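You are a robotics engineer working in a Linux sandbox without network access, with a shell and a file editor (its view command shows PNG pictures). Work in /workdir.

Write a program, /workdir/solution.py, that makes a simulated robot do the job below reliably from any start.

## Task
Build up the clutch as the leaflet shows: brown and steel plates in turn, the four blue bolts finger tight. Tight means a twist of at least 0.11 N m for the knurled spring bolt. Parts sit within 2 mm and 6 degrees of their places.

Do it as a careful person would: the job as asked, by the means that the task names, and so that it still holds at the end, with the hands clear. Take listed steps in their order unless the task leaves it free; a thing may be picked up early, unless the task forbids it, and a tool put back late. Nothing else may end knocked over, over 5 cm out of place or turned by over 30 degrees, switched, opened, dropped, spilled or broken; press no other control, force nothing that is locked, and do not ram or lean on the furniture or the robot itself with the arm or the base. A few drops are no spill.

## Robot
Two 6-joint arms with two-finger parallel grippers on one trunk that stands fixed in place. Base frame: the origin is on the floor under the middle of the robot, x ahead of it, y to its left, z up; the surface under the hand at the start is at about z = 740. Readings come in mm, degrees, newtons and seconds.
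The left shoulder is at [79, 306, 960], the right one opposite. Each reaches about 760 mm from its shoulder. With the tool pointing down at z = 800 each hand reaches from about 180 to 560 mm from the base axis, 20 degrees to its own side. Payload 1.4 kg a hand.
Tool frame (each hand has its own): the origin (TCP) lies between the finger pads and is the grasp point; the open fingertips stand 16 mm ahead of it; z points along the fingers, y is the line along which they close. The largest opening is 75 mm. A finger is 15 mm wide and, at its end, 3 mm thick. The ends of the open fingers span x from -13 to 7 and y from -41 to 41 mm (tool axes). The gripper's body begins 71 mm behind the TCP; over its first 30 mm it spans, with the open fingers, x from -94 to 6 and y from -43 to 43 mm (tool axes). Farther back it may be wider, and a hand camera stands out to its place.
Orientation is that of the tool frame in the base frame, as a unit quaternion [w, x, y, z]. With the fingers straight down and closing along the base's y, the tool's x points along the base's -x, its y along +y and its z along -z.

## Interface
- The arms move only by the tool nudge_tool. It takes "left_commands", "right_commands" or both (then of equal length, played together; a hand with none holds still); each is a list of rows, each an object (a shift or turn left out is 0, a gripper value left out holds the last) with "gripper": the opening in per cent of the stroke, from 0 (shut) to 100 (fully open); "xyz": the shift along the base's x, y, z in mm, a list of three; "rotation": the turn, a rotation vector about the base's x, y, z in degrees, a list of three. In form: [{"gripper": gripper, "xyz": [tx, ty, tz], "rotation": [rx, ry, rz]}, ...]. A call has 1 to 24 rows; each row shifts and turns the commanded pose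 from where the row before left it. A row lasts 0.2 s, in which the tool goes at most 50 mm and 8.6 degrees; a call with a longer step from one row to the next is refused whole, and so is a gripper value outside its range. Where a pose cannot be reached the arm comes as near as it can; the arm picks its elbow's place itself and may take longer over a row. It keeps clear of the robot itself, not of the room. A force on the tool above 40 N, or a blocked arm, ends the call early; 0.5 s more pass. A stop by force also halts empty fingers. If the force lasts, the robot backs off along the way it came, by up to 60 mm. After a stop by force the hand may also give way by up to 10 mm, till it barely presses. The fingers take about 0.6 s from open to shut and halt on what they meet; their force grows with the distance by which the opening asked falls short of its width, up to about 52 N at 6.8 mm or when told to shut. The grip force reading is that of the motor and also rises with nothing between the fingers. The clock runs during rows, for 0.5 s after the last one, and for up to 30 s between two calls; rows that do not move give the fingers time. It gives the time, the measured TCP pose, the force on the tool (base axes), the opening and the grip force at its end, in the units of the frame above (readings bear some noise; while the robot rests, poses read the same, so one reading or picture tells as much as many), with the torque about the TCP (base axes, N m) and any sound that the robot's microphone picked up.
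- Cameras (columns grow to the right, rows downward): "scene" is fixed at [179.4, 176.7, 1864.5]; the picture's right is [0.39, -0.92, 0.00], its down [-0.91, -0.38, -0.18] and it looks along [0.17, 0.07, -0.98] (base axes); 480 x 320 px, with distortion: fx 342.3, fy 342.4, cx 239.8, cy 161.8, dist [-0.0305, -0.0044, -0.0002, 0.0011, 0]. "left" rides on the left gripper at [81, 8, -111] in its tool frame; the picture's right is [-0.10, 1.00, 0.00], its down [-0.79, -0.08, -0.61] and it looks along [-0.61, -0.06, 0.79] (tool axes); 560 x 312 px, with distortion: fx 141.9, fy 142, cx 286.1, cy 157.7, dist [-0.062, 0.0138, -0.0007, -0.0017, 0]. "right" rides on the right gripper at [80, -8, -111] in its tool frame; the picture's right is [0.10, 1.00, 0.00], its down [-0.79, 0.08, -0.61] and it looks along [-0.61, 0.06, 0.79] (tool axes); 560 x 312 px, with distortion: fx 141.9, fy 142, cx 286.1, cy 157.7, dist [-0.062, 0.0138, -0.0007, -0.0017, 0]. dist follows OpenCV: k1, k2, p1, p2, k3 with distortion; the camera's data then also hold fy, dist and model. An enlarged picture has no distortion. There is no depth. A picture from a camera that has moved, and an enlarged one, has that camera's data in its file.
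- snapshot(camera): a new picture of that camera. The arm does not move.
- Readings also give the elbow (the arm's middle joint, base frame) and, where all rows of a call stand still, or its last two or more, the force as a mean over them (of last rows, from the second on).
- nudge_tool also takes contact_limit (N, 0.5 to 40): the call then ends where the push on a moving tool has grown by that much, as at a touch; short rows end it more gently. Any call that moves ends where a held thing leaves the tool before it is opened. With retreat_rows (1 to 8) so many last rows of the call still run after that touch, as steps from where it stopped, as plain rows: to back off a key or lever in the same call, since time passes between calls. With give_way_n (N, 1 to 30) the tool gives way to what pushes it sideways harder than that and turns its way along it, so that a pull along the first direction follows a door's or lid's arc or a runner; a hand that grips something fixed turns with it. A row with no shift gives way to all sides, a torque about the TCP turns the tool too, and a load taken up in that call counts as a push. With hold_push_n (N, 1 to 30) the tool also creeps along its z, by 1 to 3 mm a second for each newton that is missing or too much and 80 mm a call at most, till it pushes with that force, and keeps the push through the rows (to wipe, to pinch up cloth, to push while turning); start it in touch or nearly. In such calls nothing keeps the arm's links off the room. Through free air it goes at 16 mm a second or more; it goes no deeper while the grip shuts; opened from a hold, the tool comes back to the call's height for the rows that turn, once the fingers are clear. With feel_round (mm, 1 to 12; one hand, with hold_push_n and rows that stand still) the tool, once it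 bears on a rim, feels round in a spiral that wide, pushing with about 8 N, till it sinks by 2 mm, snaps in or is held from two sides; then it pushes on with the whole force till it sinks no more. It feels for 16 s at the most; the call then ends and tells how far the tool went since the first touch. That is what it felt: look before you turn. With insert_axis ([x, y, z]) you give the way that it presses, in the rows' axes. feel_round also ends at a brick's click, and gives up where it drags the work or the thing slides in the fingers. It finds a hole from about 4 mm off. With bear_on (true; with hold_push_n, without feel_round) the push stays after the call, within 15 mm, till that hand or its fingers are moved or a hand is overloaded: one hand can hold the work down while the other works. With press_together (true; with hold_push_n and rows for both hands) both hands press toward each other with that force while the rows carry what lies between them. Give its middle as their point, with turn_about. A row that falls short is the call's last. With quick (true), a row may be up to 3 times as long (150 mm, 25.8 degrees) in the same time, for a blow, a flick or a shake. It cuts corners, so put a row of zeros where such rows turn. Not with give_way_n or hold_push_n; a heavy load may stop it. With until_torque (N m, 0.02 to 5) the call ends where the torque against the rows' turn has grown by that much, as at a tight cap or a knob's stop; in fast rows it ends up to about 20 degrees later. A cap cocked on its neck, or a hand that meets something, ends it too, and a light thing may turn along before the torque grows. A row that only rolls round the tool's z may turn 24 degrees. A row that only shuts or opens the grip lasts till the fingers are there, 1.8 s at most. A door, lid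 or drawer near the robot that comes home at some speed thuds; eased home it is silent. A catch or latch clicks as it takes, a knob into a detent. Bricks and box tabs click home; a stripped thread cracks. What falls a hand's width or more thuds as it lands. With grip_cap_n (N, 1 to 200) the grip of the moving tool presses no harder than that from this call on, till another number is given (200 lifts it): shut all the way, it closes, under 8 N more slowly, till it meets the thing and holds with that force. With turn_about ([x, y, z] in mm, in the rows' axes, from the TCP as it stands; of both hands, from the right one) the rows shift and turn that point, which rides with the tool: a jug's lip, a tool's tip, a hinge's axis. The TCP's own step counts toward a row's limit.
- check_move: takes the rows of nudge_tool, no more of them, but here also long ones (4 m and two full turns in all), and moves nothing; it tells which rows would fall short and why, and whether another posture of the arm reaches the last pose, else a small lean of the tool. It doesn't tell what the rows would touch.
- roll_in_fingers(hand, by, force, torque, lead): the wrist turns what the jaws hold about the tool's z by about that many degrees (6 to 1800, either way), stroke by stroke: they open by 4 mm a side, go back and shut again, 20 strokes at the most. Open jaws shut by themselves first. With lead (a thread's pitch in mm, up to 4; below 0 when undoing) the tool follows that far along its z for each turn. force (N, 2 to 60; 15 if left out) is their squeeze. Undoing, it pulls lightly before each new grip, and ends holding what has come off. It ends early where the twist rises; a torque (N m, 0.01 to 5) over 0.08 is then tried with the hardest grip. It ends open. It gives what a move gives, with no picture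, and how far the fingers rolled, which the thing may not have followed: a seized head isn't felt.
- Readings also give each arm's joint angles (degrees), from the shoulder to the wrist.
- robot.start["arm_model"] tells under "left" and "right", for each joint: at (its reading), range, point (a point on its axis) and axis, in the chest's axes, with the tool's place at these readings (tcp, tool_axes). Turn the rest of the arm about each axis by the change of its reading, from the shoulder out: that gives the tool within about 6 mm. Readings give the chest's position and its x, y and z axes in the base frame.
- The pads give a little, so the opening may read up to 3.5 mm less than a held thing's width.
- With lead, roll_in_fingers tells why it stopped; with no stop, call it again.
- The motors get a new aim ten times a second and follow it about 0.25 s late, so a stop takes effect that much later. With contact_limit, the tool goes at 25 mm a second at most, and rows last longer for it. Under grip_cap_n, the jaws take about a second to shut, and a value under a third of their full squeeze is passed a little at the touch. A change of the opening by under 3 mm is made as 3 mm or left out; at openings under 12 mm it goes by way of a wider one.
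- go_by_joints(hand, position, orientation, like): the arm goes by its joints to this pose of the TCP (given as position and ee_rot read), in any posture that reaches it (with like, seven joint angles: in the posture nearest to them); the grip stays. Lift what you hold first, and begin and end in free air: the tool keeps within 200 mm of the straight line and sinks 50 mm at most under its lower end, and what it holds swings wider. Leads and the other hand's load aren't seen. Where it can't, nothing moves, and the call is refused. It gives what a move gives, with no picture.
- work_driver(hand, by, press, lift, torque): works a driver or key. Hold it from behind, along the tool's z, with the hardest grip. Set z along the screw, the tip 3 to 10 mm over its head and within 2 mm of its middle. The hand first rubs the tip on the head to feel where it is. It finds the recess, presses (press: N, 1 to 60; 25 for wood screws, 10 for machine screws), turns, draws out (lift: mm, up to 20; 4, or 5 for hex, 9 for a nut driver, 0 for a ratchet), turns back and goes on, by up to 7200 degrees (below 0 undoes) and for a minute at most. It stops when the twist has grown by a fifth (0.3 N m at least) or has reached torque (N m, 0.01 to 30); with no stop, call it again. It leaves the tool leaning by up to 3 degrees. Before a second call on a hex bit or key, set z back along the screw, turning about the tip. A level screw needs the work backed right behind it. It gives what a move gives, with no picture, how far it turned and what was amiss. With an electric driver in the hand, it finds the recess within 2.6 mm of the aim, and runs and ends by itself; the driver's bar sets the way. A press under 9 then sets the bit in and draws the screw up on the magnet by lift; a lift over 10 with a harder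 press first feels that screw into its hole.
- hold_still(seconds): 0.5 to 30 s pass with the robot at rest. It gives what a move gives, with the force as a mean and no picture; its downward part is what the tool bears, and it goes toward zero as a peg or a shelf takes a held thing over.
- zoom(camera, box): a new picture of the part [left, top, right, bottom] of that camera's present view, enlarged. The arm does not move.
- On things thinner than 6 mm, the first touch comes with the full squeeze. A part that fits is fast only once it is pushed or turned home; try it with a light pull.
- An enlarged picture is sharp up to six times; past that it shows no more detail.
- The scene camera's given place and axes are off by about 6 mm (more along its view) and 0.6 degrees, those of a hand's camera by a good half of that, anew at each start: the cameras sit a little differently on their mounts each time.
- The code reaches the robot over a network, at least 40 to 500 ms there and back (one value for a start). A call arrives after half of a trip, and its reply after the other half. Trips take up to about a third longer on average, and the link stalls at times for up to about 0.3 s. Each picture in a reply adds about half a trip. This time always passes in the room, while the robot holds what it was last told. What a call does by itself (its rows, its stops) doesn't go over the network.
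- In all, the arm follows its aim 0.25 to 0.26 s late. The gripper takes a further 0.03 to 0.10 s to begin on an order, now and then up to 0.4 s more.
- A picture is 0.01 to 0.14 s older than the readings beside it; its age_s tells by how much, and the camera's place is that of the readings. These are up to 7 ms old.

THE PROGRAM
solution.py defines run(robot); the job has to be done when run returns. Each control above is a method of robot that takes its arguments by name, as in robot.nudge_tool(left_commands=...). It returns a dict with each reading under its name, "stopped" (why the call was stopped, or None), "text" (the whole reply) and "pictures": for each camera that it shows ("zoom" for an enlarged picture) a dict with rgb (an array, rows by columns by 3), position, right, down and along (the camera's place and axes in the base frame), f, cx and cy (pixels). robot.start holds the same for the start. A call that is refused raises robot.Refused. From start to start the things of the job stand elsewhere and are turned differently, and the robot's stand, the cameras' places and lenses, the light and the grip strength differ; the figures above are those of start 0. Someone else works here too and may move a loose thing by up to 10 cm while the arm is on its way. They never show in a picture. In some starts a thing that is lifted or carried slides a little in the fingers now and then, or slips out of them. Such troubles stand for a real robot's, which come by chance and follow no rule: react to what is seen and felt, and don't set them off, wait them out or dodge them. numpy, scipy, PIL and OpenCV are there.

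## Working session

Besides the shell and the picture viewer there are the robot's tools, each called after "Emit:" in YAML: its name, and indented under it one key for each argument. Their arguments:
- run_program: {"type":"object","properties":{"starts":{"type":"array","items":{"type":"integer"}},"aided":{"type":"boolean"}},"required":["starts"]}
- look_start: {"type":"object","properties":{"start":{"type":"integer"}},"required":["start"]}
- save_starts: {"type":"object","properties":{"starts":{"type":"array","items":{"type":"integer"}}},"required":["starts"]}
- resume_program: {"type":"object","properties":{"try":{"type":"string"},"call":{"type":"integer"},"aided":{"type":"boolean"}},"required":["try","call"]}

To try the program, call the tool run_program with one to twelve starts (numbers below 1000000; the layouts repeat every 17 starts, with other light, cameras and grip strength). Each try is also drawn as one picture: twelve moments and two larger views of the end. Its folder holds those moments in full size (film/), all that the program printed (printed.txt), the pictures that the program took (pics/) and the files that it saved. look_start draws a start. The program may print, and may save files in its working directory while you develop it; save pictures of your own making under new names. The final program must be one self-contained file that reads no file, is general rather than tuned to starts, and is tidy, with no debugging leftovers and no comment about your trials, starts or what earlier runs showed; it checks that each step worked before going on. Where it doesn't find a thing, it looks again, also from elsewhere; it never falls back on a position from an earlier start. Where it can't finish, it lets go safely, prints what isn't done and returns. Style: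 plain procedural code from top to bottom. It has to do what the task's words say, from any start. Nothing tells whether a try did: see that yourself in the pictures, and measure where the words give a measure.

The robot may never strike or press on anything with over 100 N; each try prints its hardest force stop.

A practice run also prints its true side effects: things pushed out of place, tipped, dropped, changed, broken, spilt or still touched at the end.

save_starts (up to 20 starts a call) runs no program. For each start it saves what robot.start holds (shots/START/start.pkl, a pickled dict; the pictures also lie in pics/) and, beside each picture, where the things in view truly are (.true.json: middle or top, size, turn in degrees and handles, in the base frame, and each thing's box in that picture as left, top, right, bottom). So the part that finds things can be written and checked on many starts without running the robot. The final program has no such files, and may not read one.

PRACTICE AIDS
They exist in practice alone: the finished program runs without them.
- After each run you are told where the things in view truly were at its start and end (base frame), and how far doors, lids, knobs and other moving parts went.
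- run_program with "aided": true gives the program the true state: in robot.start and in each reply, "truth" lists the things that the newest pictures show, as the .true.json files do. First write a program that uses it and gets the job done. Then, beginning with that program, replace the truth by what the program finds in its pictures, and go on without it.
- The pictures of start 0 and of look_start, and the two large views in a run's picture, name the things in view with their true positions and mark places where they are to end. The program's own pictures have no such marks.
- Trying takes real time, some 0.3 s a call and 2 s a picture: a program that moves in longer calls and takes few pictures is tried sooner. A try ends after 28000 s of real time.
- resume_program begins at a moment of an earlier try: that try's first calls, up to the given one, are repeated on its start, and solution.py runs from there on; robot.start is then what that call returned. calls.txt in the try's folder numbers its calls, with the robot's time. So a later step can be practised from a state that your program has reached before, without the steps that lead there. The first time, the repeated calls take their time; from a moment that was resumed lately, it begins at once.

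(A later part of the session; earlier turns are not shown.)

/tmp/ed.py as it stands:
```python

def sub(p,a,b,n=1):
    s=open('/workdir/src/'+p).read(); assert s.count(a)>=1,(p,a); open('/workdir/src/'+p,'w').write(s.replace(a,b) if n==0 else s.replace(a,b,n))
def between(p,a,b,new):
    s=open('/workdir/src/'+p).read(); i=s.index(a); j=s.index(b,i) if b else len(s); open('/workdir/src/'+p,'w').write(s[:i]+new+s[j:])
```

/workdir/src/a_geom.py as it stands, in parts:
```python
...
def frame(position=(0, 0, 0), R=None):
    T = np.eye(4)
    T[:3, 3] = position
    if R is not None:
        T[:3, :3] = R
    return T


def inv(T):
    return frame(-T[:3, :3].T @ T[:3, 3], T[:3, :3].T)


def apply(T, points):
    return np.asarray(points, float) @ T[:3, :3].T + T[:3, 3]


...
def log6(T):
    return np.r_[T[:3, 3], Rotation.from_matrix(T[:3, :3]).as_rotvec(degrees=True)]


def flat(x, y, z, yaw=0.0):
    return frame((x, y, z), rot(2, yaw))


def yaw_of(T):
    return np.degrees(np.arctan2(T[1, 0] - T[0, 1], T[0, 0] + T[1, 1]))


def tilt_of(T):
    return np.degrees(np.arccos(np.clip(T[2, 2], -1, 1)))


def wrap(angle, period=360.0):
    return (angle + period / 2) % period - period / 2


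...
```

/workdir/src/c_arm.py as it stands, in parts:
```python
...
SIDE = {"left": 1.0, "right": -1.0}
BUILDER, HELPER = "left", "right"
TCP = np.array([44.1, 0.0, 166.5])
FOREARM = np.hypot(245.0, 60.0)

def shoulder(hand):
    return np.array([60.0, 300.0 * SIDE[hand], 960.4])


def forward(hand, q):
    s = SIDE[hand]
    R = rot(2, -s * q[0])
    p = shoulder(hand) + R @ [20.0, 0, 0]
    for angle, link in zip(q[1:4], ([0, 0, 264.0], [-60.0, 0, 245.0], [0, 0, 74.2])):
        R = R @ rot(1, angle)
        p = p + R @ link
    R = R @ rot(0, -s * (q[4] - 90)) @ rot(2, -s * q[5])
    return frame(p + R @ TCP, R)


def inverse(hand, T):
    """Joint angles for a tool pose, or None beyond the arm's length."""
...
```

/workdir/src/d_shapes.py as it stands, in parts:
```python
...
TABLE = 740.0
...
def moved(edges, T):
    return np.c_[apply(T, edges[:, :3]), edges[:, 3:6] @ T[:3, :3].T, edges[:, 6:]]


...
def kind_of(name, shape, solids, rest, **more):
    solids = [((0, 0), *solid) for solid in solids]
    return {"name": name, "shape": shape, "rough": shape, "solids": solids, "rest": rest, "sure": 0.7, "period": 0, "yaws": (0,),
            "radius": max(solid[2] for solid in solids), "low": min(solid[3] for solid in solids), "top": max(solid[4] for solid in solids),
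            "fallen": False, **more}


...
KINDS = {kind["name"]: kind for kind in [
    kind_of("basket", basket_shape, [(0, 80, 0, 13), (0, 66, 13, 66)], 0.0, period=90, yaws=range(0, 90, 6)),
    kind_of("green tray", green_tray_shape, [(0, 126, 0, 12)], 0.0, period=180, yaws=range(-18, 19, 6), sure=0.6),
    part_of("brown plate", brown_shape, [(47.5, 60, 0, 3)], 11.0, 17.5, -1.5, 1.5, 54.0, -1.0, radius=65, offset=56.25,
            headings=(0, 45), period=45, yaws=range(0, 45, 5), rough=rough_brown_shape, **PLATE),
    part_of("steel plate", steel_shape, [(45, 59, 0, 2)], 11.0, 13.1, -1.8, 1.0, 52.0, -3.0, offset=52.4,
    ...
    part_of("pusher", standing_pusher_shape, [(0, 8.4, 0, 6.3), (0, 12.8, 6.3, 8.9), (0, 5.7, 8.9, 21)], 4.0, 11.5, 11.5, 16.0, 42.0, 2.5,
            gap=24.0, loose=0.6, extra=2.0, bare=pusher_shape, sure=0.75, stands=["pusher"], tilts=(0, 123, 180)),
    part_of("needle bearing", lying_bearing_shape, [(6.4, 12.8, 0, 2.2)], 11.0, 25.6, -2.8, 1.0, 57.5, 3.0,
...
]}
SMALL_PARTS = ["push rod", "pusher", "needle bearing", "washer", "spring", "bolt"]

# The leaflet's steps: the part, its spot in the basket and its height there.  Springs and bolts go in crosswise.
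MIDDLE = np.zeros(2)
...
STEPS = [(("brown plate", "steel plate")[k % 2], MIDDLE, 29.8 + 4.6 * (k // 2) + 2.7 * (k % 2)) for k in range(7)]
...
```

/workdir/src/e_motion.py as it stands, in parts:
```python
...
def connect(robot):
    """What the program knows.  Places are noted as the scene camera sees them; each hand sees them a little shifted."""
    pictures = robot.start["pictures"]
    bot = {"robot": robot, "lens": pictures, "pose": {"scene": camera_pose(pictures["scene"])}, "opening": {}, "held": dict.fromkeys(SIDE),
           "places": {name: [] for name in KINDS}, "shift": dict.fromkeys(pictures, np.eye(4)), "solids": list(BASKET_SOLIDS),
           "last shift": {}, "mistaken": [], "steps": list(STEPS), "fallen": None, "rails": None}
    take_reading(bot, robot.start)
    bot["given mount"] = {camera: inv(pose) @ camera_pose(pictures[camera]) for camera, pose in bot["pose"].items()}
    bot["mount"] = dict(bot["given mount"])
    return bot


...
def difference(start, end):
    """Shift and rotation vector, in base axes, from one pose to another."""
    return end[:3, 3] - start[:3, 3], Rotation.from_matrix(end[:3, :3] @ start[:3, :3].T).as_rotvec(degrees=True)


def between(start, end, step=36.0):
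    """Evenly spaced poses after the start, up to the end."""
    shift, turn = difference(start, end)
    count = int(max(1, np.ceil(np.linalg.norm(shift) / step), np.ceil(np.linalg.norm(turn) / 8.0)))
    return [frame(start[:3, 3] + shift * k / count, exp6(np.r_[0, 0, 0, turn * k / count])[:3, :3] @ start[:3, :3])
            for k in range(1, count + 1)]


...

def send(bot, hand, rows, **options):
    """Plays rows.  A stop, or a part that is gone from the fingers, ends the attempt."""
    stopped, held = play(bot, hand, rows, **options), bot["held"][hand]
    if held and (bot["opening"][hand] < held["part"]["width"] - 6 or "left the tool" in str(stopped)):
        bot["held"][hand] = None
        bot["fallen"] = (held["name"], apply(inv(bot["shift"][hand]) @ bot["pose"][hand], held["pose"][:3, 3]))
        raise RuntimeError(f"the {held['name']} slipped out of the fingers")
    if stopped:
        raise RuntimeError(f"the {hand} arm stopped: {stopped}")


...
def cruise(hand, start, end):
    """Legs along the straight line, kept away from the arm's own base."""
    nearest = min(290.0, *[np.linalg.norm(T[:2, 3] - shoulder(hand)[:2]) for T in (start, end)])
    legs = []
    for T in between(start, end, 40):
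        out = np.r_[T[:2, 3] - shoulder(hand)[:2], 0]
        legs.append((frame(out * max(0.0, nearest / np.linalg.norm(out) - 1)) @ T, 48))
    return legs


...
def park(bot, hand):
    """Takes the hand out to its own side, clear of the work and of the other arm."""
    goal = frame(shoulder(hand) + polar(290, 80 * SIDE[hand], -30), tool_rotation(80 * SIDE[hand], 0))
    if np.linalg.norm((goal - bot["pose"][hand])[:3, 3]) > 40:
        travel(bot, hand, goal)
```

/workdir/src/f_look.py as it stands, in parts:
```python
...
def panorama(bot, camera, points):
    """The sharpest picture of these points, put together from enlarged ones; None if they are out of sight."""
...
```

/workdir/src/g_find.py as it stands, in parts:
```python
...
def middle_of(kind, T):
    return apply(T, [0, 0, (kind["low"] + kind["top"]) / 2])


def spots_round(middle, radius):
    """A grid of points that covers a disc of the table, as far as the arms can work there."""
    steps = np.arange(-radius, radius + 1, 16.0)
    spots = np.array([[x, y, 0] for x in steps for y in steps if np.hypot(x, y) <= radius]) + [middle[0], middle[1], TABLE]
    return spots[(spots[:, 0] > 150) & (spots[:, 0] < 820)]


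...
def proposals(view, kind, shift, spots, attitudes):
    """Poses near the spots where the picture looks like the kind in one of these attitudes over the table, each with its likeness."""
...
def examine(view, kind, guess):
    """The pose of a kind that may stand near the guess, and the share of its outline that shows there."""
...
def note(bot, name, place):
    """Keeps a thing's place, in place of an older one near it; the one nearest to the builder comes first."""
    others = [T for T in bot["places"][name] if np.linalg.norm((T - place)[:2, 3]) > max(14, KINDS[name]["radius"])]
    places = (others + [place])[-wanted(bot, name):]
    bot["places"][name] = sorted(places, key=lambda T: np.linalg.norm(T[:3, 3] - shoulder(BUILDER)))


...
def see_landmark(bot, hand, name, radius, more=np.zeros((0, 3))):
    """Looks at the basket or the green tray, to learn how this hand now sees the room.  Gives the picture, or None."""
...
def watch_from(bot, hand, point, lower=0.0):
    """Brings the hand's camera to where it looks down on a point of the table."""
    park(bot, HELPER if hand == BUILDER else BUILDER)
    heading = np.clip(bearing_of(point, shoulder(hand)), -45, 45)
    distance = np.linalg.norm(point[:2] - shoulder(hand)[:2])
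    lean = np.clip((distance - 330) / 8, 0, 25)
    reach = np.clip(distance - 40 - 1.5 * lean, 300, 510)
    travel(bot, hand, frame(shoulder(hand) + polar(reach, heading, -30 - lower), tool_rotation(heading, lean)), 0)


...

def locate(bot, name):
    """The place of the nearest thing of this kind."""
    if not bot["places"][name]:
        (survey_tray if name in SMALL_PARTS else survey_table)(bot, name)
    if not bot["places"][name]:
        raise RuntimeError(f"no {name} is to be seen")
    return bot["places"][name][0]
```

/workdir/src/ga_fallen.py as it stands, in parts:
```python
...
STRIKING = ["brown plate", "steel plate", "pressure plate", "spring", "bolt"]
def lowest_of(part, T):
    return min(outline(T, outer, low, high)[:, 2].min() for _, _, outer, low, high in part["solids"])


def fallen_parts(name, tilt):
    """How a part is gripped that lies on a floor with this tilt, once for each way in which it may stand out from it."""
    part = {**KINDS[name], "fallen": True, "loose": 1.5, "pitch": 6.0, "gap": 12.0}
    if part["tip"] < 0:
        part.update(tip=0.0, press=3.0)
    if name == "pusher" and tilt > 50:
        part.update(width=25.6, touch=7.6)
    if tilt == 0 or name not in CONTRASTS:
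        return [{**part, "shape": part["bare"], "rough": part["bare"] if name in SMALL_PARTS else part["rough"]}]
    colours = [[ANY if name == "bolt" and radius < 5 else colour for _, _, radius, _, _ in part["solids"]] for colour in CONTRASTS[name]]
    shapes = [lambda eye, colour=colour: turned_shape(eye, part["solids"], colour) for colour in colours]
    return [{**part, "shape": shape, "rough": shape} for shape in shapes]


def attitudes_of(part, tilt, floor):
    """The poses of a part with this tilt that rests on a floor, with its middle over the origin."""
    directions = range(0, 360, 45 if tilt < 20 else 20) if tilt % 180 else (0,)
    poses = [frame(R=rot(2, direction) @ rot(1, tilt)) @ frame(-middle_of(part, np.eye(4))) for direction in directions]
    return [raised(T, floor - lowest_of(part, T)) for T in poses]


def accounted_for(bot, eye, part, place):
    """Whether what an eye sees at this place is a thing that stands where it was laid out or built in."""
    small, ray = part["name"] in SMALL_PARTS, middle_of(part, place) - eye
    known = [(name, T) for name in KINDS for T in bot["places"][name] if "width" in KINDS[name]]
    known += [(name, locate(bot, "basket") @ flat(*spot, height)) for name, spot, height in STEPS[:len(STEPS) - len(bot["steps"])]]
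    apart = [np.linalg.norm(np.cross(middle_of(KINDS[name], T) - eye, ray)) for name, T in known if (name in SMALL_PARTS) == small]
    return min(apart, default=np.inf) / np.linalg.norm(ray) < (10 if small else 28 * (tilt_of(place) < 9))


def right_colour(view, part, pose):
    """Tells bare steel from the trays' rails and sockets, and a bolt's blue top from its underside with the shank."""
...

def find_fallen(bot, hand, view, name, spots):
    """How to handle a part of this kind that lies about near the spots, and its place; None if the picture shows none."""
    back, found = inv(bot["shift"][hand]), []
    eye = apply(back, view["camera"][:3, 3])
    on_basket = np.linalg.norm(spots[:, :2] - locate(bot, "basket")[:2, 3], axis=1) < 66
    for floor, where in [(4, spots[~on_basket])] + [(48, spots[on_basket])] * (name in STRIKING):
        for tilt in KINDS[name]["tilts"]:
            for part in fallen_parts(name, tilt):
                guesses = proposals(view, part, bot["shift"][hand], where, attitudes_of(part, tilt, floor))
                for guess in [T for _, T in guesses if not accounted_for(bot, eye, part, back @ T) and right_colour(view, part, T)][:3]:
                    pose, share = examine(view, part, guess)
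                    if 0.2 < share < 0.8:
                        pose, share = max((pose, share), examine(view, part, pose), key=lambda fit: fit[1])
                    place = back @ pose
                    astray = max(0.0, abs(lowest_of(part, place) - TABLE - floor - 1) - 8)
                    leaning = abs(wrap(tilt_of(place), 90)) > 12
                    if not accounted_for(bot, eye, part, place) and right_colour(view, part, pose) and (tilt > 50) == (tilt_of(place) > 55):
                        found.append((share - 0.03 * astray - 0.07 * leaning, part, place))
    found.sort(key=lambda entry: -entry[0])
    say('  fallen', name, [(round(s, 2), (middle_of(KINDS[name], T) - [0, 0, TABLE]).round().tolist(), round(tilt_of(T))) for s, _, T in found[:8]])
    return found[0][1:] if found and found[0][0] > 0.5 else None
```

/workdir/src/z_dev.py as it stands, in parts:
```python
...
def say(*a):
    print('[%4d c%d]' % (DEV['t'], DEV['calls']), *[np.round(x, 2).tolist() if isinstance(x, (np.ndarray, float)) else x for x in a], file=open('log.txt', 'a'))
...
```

```bash
cd /workdir; cp -r src old/src_1900; grep -h TEXT runs/03*/log.txt | sed -e 's/^\[[^]]*\]//' | cut -c1-170 | sed -e 's/[0-9.]\+/N/g' | sort | uniq -c | sort -rn | head -12; grep -h STOP runs/03*/log.txt | sed -e 's/^\[[^]]*\]//' | cut -c1-100 | sed -e 's/[0-9.]\+/N/g' | sort | uniq -c | sort -rn | head; cat tools/replay.py; python3 - <<'E'
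import json,glob,numpy as np
for s in range(17):
    t=json.load(open(glob.glob('/workdir/shots/%d/pics/*scene*.true.json'%s)[0]))
    t=t['things'] if isinstance(t,dict) else t
    if s==0: print([x['name'] for x in t])
    L=np.array([60,300]);R=np.array([60,-300])
    out=[]
    for x in t:
        if 'tray' in x['name'] or 'basket' in x['name']:
            c=np.array(x['centre'][:2]); out.append('%s (%d,%d) L%d R%d'%(x['name'][:6],*c,np.hypot(*(c-L)),np.hypot(*(c-R))))
    print(s,' | '.join(out))
E
```

```text
     32  TEXT left hand out of reach, approached as far as the arm can: row N (row N: the arm would meet the robot's body; short by N mm and N degrees)
      3  TEXT left hand out of reach, approached as far as the arm can: row N (row N: the arm can't take that pose from this posture; short by N mm and N degrees)
     13  STOP stopped in row N (left hand): the held thing left the tool; the commanded pose is now the mea
      8  STOP stopped in row N (left hand): the held thing left the tool; the commanded pose is now the meas
      2  STOP stopped in row N (left hand): the force on the tool passed its limit at N N (the readings ar
      1  STOP stopped in row N (right hand): the held thing left the tool; the commanded pose is now the me
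      1  STOP stopped in row N (left hand): the force on the tool passed its limit at N N (the readings are
import sys,json,time; sys.path.insert(0,'/workdir/tools')
from dev import *
def load_all():
    G=load_src(*[os.path.basename(f)[:-3] for f in sorted(glob.glob('/workdir/src/[a-y]*_*.py'))]); G['say']=G['draw']=lambda *a,**k:None; return G
def views(folder):
    f=open(folder+'/views.pkl','rb'); V=[]
    while True:
        try: V.append(pickle.load(f))
        except EOFError: break
    Z=sorted(glob.glob(folder+'/pics/*_zoom.png'),key=lambda p:int(os.path.basename(p).split('_')[0]))
    L={}
    for l in open(folder+'/log.txt'):
        try: c=int(l.split('c')[1].split(']')[0])
        except: continue
        L.setdefault(c,[]).append(l.split(']',1)[1].strip())
    for v in V:
        if v['n']<=len(Z): v['file']=Z[v['n']-1]
        v['log']=L.get(v['call'],[]); v['next']=L.get(v['call']+1,[]); v['folder']=folder
    return [v for v in V if 'file' in v]
def rebuild(G,v):
    p=json.load(open(v['file'][:-3]+'json')); p['rgb']=cv2.imread(v['file'])[:,:,::-1]
    hand=v['hand']; held=v['held'] and {**v['held'],'part':G['KINDS'][v['name']]}
    bot={'mount':{hand:v['mount']},'pose':{hand:v['pose']},'opening':{hand:v['opening']},'held':{hand:held},'solids':v['solids']}
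    bot.update({'shift':{hand:v['shift']},'places':v['places']} if 'shift' in v else {'shift':{hand:np.eye(4)},'places':{'basket':[v['basket']]}})
    view={'image':G['softened'](p['rgb']),'f':p['f'],'centre':np.array([p['cx'],p['cy']]),'camera':v['camera'],'slopes':{},'hidden':G['covering'](bot,hand)}
    return bot,view,p
def show(G,view,shape,T,label='',sc=1.5,im=None):
    E,px,n=G['edges_in_view'](view,T,G['visible'](view,shape,T))
    if im is None: im=cv2.resize(np.clip(view['image'],0,255).astype(np.uint8)[:,:,::-1],None,fx=sc,fy=sc,interpolation=cv2.INTER_CUBIC)
    if len(E):
        off,st=G['match_edges'](view,px,n,E[:,6:],2)
        for u,o,s in zip(px,off,st): cv2.circle(im,tuple(np.round(((u+.5)*sc-.5)*8).astype(int)),6,(0,255,0) if s>0 and abs(o)<1 else (0,0,255),-1,cv2.LINE_AA,3)
    cv2.putText(im,label,(4,16),0,.5,(0,255,255),1); return im
def tiles_at(G,V,last):
    """panorama made of the consecutive tiles that end at call `last`, with a bot"""
    vs=[v for v in V if v['call']<=last]; out=[vs.pop()]
    P=lambda v:json.load(open(v['file'][:-3]+'json'))
    while vs and vs[-1]['call']==out[-1]['call']-1 and not vs[-1]['log']: out.append(vs.pop())
    T=[]
    for v in out[::-1]:
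        bot,view,p=rebuild(G,v); T.append({**view,'image':p['rgb']})
    size=np.array(T[0]['image'].shape[1::-1],float); f=np.median([t['f'] for t in T])
    corners=np.array([(c-t['centre'])*f/t['f'] for t in T for c in (0,size)]); centre,(w,h)=-corners.min(0),np.ptp(corners,axis=0).astype(int)
    image=np.full((h,w,3),90,np.uint8)
    for t in T:
        s=f/t['f']; cv2.warpAffine(np.ascontiguousarray(t['image'],np.uint8),np.c_[s*np.eye(2),centre-s*t['centre']],(w,h),image,cv2.INTER_LINEAR,cv2.BORDER_TRANSPARENT)
    bot['steps']=G['STEPS'][v['step']:]
    return bot,{**T[0],'image':image,'f':f,'centre':centre}
['clutch basket on its stand', 'brown friction plate', 'steel drive plate', 'brown friction plate', 'steel drive plate', 'brown friction plate', 'steel drive plate', 'brown friction plate', 'clutch push rod', 'clutch pusher', 'needle thrust bearing', 'thrust washer', 'red pressure plate', 'clutch spring', 'clutch spring', 'clutch spring']
0 clutch (499,291) L439 R736
1 clutch (501,162) L462 R638
2 clutch (590,79) L574 R651
3 clutch (502,132) L472 R618
4 clutch (669,135) L630 R748
5 clutch (491,241) L435 R691
6 clutch (536,234) L480 R715
7 clutch (548,131) L516 R651
8 clutch (526,137) L493 R638
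9 clutch (586,149) L547 R691
10 clutch (507,105) L487 R603
11 clutch (497,172) L455 R643
12 clutch (501,97) L485 R593
13 clutch (534,54) L534 R591
14 clutch (564,12) L580 R592
15 clutch (598,157) L556 R705
16 clutch (639,27) L640 R664
```

```bash
cd /workdir; python3 - <<'E'
import json,glob,numpy as np
for s in range(17):
    t=json.load(open(glob.glob('/workdir/shots/%d/pics/*scene*.true.json'%s)[0]))
    t=t['things'] if isinstance(t,dict) else t
    L=np.array([60,300]);R=np.array([60,-300])
    out=[]
    def m(w): return np.mean([x['centre'][:2] for x in t if w in x['name']],0)
    for w in ('brown','steel','pusher'):
        c=m(w); out.append('%s (%d,%d) L%d R%d'%(w,*c,np.hypot(*(c-L)),np.hypot(*(c-R))))
    out.append(' '.join('L%d/R%d'%(np.hypot(*(x['centre'][:2]-L)),np.hypot(*(x['centre'][:2]-R))) for x in t if 'spring' in x['name']))
    print(s,' | '.join(out))
E
```

```text
0 brown (391,597) L445 R956 | steel (374,-4) L437 R431 | pusher (264,321) L205 R653 | L304/R725 L292/R676 L288/R626
1 brown (411,492) L400 R866 | steel (374,-104) L512 R370 | pusher (256,217) L212 R552 | L285/R635 L295/R589 L307/R558
2 brown (514,375) L460 R813 | steel (474,-204) L652 R425 | pusher (357,91) L363 R491 | L420/R605 L458/R545 L464/R508
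3 brown (407,422) L368 R801 | steel (374,-154) L552 R346 | pusher (269,150) L257 R496 | L318/R579 L335/R532 L359/R488
4 brown (552,420) L506 R872 | steel (512,-154) L641 R475 | pusher (404,150) L375 R566 | L631/R646 L448/R662 L551/R581 L525/R644
5 brown (381,524) L391 R884 | steel (374,-54) L473 R398 | pusher (261,244) L208 R579 | L294/R656 L296/R608 L306/R561
6 brown (440,514) L436 R898 | steel (424,-54) L508 R439 | pusher (314,246) L259 R602 | L342/R688 L346/R644 L366/R624
7 brown (432,422) L391 R812 | steel (424,-154) L582 R392 | pusher (320,145) L302 R515 | L361/R607 L380/R566 L406/R505
8 brown (458,434) L420 R835 | steel (424,-154) L582 R392 | pusher (306,160) L283 R521 | L343/R612 L361/R570 L377/R523
9 brown (511,488) L488 R907 | steel (474,-104) L578 R458 | pusher (364,196) L321 R581 | L395/R673 L511/R767 L421/R592
10 brown (407,445) L376 R822 | steel (356,-153) L541 R331 | pusher (264,146) L255 R490 | L398/R513 L307/R562 L357/R490
11 brown (419,471) L398 R851 | steel (387,-106) L521 R380 | pusher (261,202) L223 R540 | L293/R623 L305/R577 L325/R532
12 brown (408,426) L370 R805 | steel (374,-154) L552 R346 | pusher (269,136) L265 R483 | L317/R572 L338/R528 L368/R634
13 brown (482,349) L424 R774 | steel (424,-254) L663 R367 | pusher (314,46) L359 R429 | L397/R524 L433/R497 L458/R450
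14 brown (472,335) L413 R756 | steel (424,-254) L663 R367 | pusher (306,51) L350 R428 | L393/R520 L419/R480 L455/R521
15 brown (507,443) L469 R867 | steel (474,-154) L614 R439 | pusher (350,151) L326 R536 | L394/R625 L408/R583 L427/R542
16 brown (583,346) L525 R831 | steel (524,-254) L723 R466 | pusher (423,45) L443 R500 | L496/R599 L727/R650 L548/R551 L575/R507
```

View /workdir/start0/pics/000_scene.png

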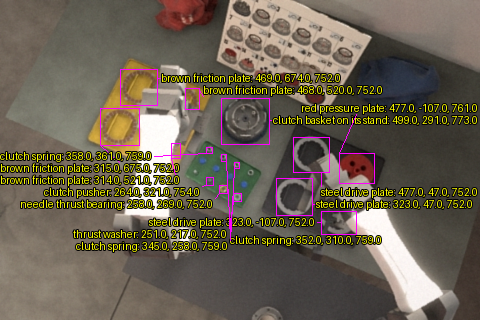

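```bash
cd /workdir; cat > /tmp/e1.py <<'E'
exec(open('/tmp/ed.py').read())
# ---- shapes
sub('d_shapes.py','''            "fallen": False, **more}''','''            "fallen": False, "press": 0.0, **more}''')
sub('d_shapes.py','''SMALL_PARTS = ["push rod", "pusher", "needle bearing", "washer", "spring", "bolt"]
''','''SMALL_PARTS = ["push rod", "pusher", "needle bearing", "washer", "spring", "bolt"]
SOCKET_TOPS = {"push rod": 18.0, "needle bearing": 11.0, "washer": 11.0, "bolt": 18.4}
''')
sub('d_shapes.py','tilts=(0, 123, 180)','tilts=(0, 55, 123, 180)')
# ---- motion
sub('e_motion.py','''"last shift": {}, "mistaken": [], "steps": list(STEPS), "fallen": None, "rails": None}''',
 '''"last shift": {}, "mistaken": [], "vacated": [], "failed grips": [], "steps": list(STEPS), "loose": None}''')
sub('e_motion.py','''    """What the program knows.  Places are noted as the scene camera sees them; each hand sees them a little shifted."""''',
 '''    """What the program knows.  Places are noted as the scene camera sees them; each hand sees them a little shifted.
    "loose" is the point where the part in work left the fingers, till it is seated, set down or gripped again."""''')
sub('e_motion.py','''def send(bot, hand, rows, **options):''','''def lose_hold(bot, hand):
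    held, bot["held"][hand] = bot["held"][hand], None
    bot["loose"] = apply(inv(bot["shift"][hand]) @ bot["pose"][hand], held["pose"][:3, 3])


def send(bot, hand, rows, **options):''')
sub('e_motion.py','''        bot["held"][hand] = None
        bot["fallen"] = (held["name"], apply(inv(bot["shift"][hand]) @ bot["pose"][hand], held["pose"][:3, 3]))
        raise RuntimeError(f"the {held['name']} slipped out of the fingers")''','''        lose_hold(bot, hand)
        raise RuntimeError(f"the {held['part']['name']} slipped out of the fingers")''')
sub('e_motion.py','''    """Legs along the straight line, kept away from the arm's own base."""
    nearest = min(290.0, *[np.linalg.norm(T[:2, 3] - shoulder(hand)[:2]) for T in (start, end)])
    legs = []
    for T in between(start, end, 40):''','''    """Legs along the straight line, kept away from the arm's own base.  A wide turn goes the way that the wrist allows."""
    nearest = min(290.0, *[distance_from(hand, T) for T in (start, end)])
    poses, joints = between(start, end, 40), [inverse(hand, T) for T in (start, end)]
    if np.linalg.norm(difference(start, end)[1]) > 120 and all(q is not None for q in joints):
        middle = frame((start + end)[:3, 3] / 2, forward(hand, np.mean(joints, axis=0))[:3, :3])
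        poses = between(start, middle, 40) + between(middle, end, 40)
    legs = []
    for T in poses:''')
sub('c_arm.py','''def forward(hand, q):''','''def distance_from(hand, T):
    return np.linalg.norm(T[:2, 3] - shoulder(hand)[:2])


def forward(hand, q):''')
sub('c_arm.py','''BUILDER, HELPER = "left", "right"
''','''BUILDER, HELPER = "left", "right"
OTHER = {BUILDER: HELPER, HELPER: BUILDER}
''')
sub('a_geom.py','''def wrap(angle''','''def apart(A, B):
    """The level distance between two poses."""
    return np.linalg.norm((A - B)[:2, 3])


def wrap(angle''')
sub('g_find.py','park(bot, HELPER if hand == BUILDER else BUILDER)','park(bot, OTHER[hand])')
sub('g_find.py','key=lambda T: np.linalg.norm(T[:3, 3] - shoulder(BUILDER)))','key=lambda T: distance_from(BUILDER, T))')
import re
for f in ('e_motion.py','g_find.py'):
    p='/workdir/src/'+f; s=open(p).read()
    s,n=re.subn(r'np\.linalg\.norm\(\(([\w @]+) - (\w+)\)\[:2, 3\]\)',r'apart(\1, \2)',s); print(f,n); open(p,'w').write(s)
between('g_find.py','def locate(bot, name):',None,'''def survey_for(bot, name):
    """The places of the things of this kind; they are looked for if none is known."""
    if not bot["places"][name]:
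        (survey_tray if name in SMALL_PARTS else survey_table)(bot, name)
    return bot["places"][name]


def locate(bot, name):
    """The place of the nearest thing of this kind."""
    if not survey_for(bot, name):
        raise RuntimeError(f"no {name} is to be seen")
    return bot["places"][name][0]


def check_landmarks(bot):
    """The scene camera tells whether the basket or the green tray has been moved."""
    for hand in SIDE:
        park(bot, hand)
    for name in ("basket", "green tray"):
        if see_landmark(bot, "scene", name, 110):
            old, eye = bot["places"][name][0], bot["pose"]["scene"][:3, 3]
            seen, bot["shift"]["scene"] = bot["shift"]["scene"] @ old, np.eye(4)
            new = flat(*(eye + (seen[:3, 3] - eye) * (TABLE - eye[2]) / (seen[2, 3] - eye[2])), yaw_of(seen))
            say('   landmark', name, log6(inv(old) @ new))
            if apart(old, new) > 12 or abs(yaw_of(inv(old) @ new)) > 6:
                bot["places"][name], bot["last shift"] = [new], {}
                bot["shift"].update(dict.fromkeys(SIDE, np.eye(4)))
''')
# ---- fallen
between('ga_fallen.py','def fallen_parts','    if tilt == 0 or name','''def fallen_parts(name, tilt):
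    """How a part is gripped that lies on a floor with this tilt, once for each way in which it may stand out from it.
    press: how far the fingertips are sent into the floor, so that they surely touch it."""
    part = {**KINDS[name], "fallen": True, "loose": 1.5, "pitch": 6.0, "gap": 12.0, "press": 3.0, "tip": max(0.0, KINDS[name]["tip"])}
    if name == "pusher" and tilt > 90:
        part.update(width=25.6, tip=3.0, touch=7.6)
''')
sub('ga_fallen.py','''    apart = [np.linalg''','''    misses = [np.linalg''')
sub('ga_fallen.py','min(apart, default','min(misses, default')
between('ga_fallen.py','def find_fallen',None,'''def find_fallen(bot, hand, view, name, spots):
    """What looks like parts of this kind that lie about near the spots, as (rating, part, place), the likeliest first."""
    back, found = inv(bot["shift"][hand]), []
    eye = apply(back, view["camera"][:3, 3])
    on_basket = np.linalg.norm(spots[:, :2] - locate(bot, "basket")[:2, 3], axis=1) < 66
    for floor, where in [(4, spots[~on_basket])] + [(48, spots[on_basket])] * (name in STRIKING):
        for tilt in KINDS[name]["tilts"]:
            for part in fallen_parts(name, tilt):
                guesses = proposals(view, part, bot["shift"][hand], where, attitudes_of(part, tilt, floor))
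                for guess in [T for _, T in guesses if not accounted_for(bot, eye, part, back @ T) and right_colour(view, part, T)][:3]:
                    pose, share = examine(view, part, guess)
                    if 0.2 < share < 0.8:
                        pose, share = max((pose, share), examine(view, part, pose), key=lambda fit: fit[1])
                    place = back @ pose
                    astray = max(0.0, abs(lowest_of(part, place) - TABLE - floor - 1) - 8)
                    leaning = abs(wrap(tilt_of(place), 90)) > 12
                    if not accounted_for(bot, eye, part, place) and right_colour(view, part, pose) and abs(tilt_of(place) - tilt) < 32:
                        found.append((share - 0.03 * astray - 0.07 * leaning, part, place))
    found.sort(key=lambda entry: -entry[0])
    say('  fallen', name, [(round(s, 2), (middle_of(KINDS[name], T) - [0, 0, TABLE]).round().tolist(), round(tilt_of(T))) for s, _, T in found[:4]])
    return [entry for entry in found if entry[0] > 0.45]


def seek_fallen(bot, name, points, radius):
    """Looks round these points, from one side after another, for a part that lies about.  Gives the part and its place."""
    found = []
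    for aside, point in [(aside, point) for aside in [(0, 0), (40, 110), (40, -110)] for point in points]:
        hand = BUILDER if distance_from(BUILDER, flat(*(point + aside), 0)) < 640 else HELPER
        watch_from(bot, hand, point + aside)
        if not see_landmark(bot, hand, "basket", 45):
            see_landmark(bot, hand, "green tray", 45)
        spots = spots_round(point, radius)
        view = panorama(bot, hand, apply(bot["shift"][hand], spots))
        for rating, part, place in find_fallen(bot, hand, view, name, spots) if view else []:
            found.append((rating - 0.15 * sum(other == name and apart(T, place) < 14 for other, T in bot["mistaken"]), part, place))
        found.sort(key=lambda entry: -entry[0])
        if found and found[0][0] > (0.65 if name == "spring" else 0.8):
            break
    if not found or found[0][0] < 0.45:
        raise RuntimeError(f"the {name} is not to be found")
    return found[0][1:]


def whereabouts(bot, name, troubles):
    """The next part of this kind and its place.  One that has left the fingers has to be found before any other is taken."""
    if bot["loose"] is not None:
        return seek_fallen(bot, name, [bot["loose"][:2]], min(150 + 25 * troubles, 320))
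    if survey_for(bot, name):
        return KINDS[name], bot["places"][name][0]
    last_seen = [T for other, T in bot["vacated"] + bot["mistaken"] if other == name][-2:]
    return seek_fallen(bot, name, [T[:2, 3] for T in last_seen + bot["places"]["green tray"] + [locate(bot, "basket")]], 200)
''')
E
python3 /tmp/e1.py; grep -n "apart(" src/e_motion.py src/g_find.py | cut -c1-190
```

```text
e_motion.py 1
g_find.py 5
src/e_motion.py:161:    legs = [(start, 36)] + cruise(hand, start, end) if apart(goal, here) > 25 else []
src/g_find.py:84:            built_in = any(apart(shift @ place, guess) < 60 for place in bot["places"]["basket"])
src/g_find.py:91:        alone = all(apart(pose, T) > 14 or "green tray" in (name, other) for other, T in things)
src/g_find.py:92:        ruled_out = any(apart(shift @ T, pose) < 14 for other, T in bot["mistaken"] if other == name)
src/g_find.py:101:    others = [T for T in bot["places"][name] if apart(T, place) > max(14, KINDS[name]["radius"])]
src/g_find.py:107:    bot["places"][name] = sorted(bot["places"][name], key=lambda T: apart(T, place))[1:]
src/g_find.py:213:            if apart(old, new) > 12 or abs(yaw_of(inv(old) @ new)) > 6:
```

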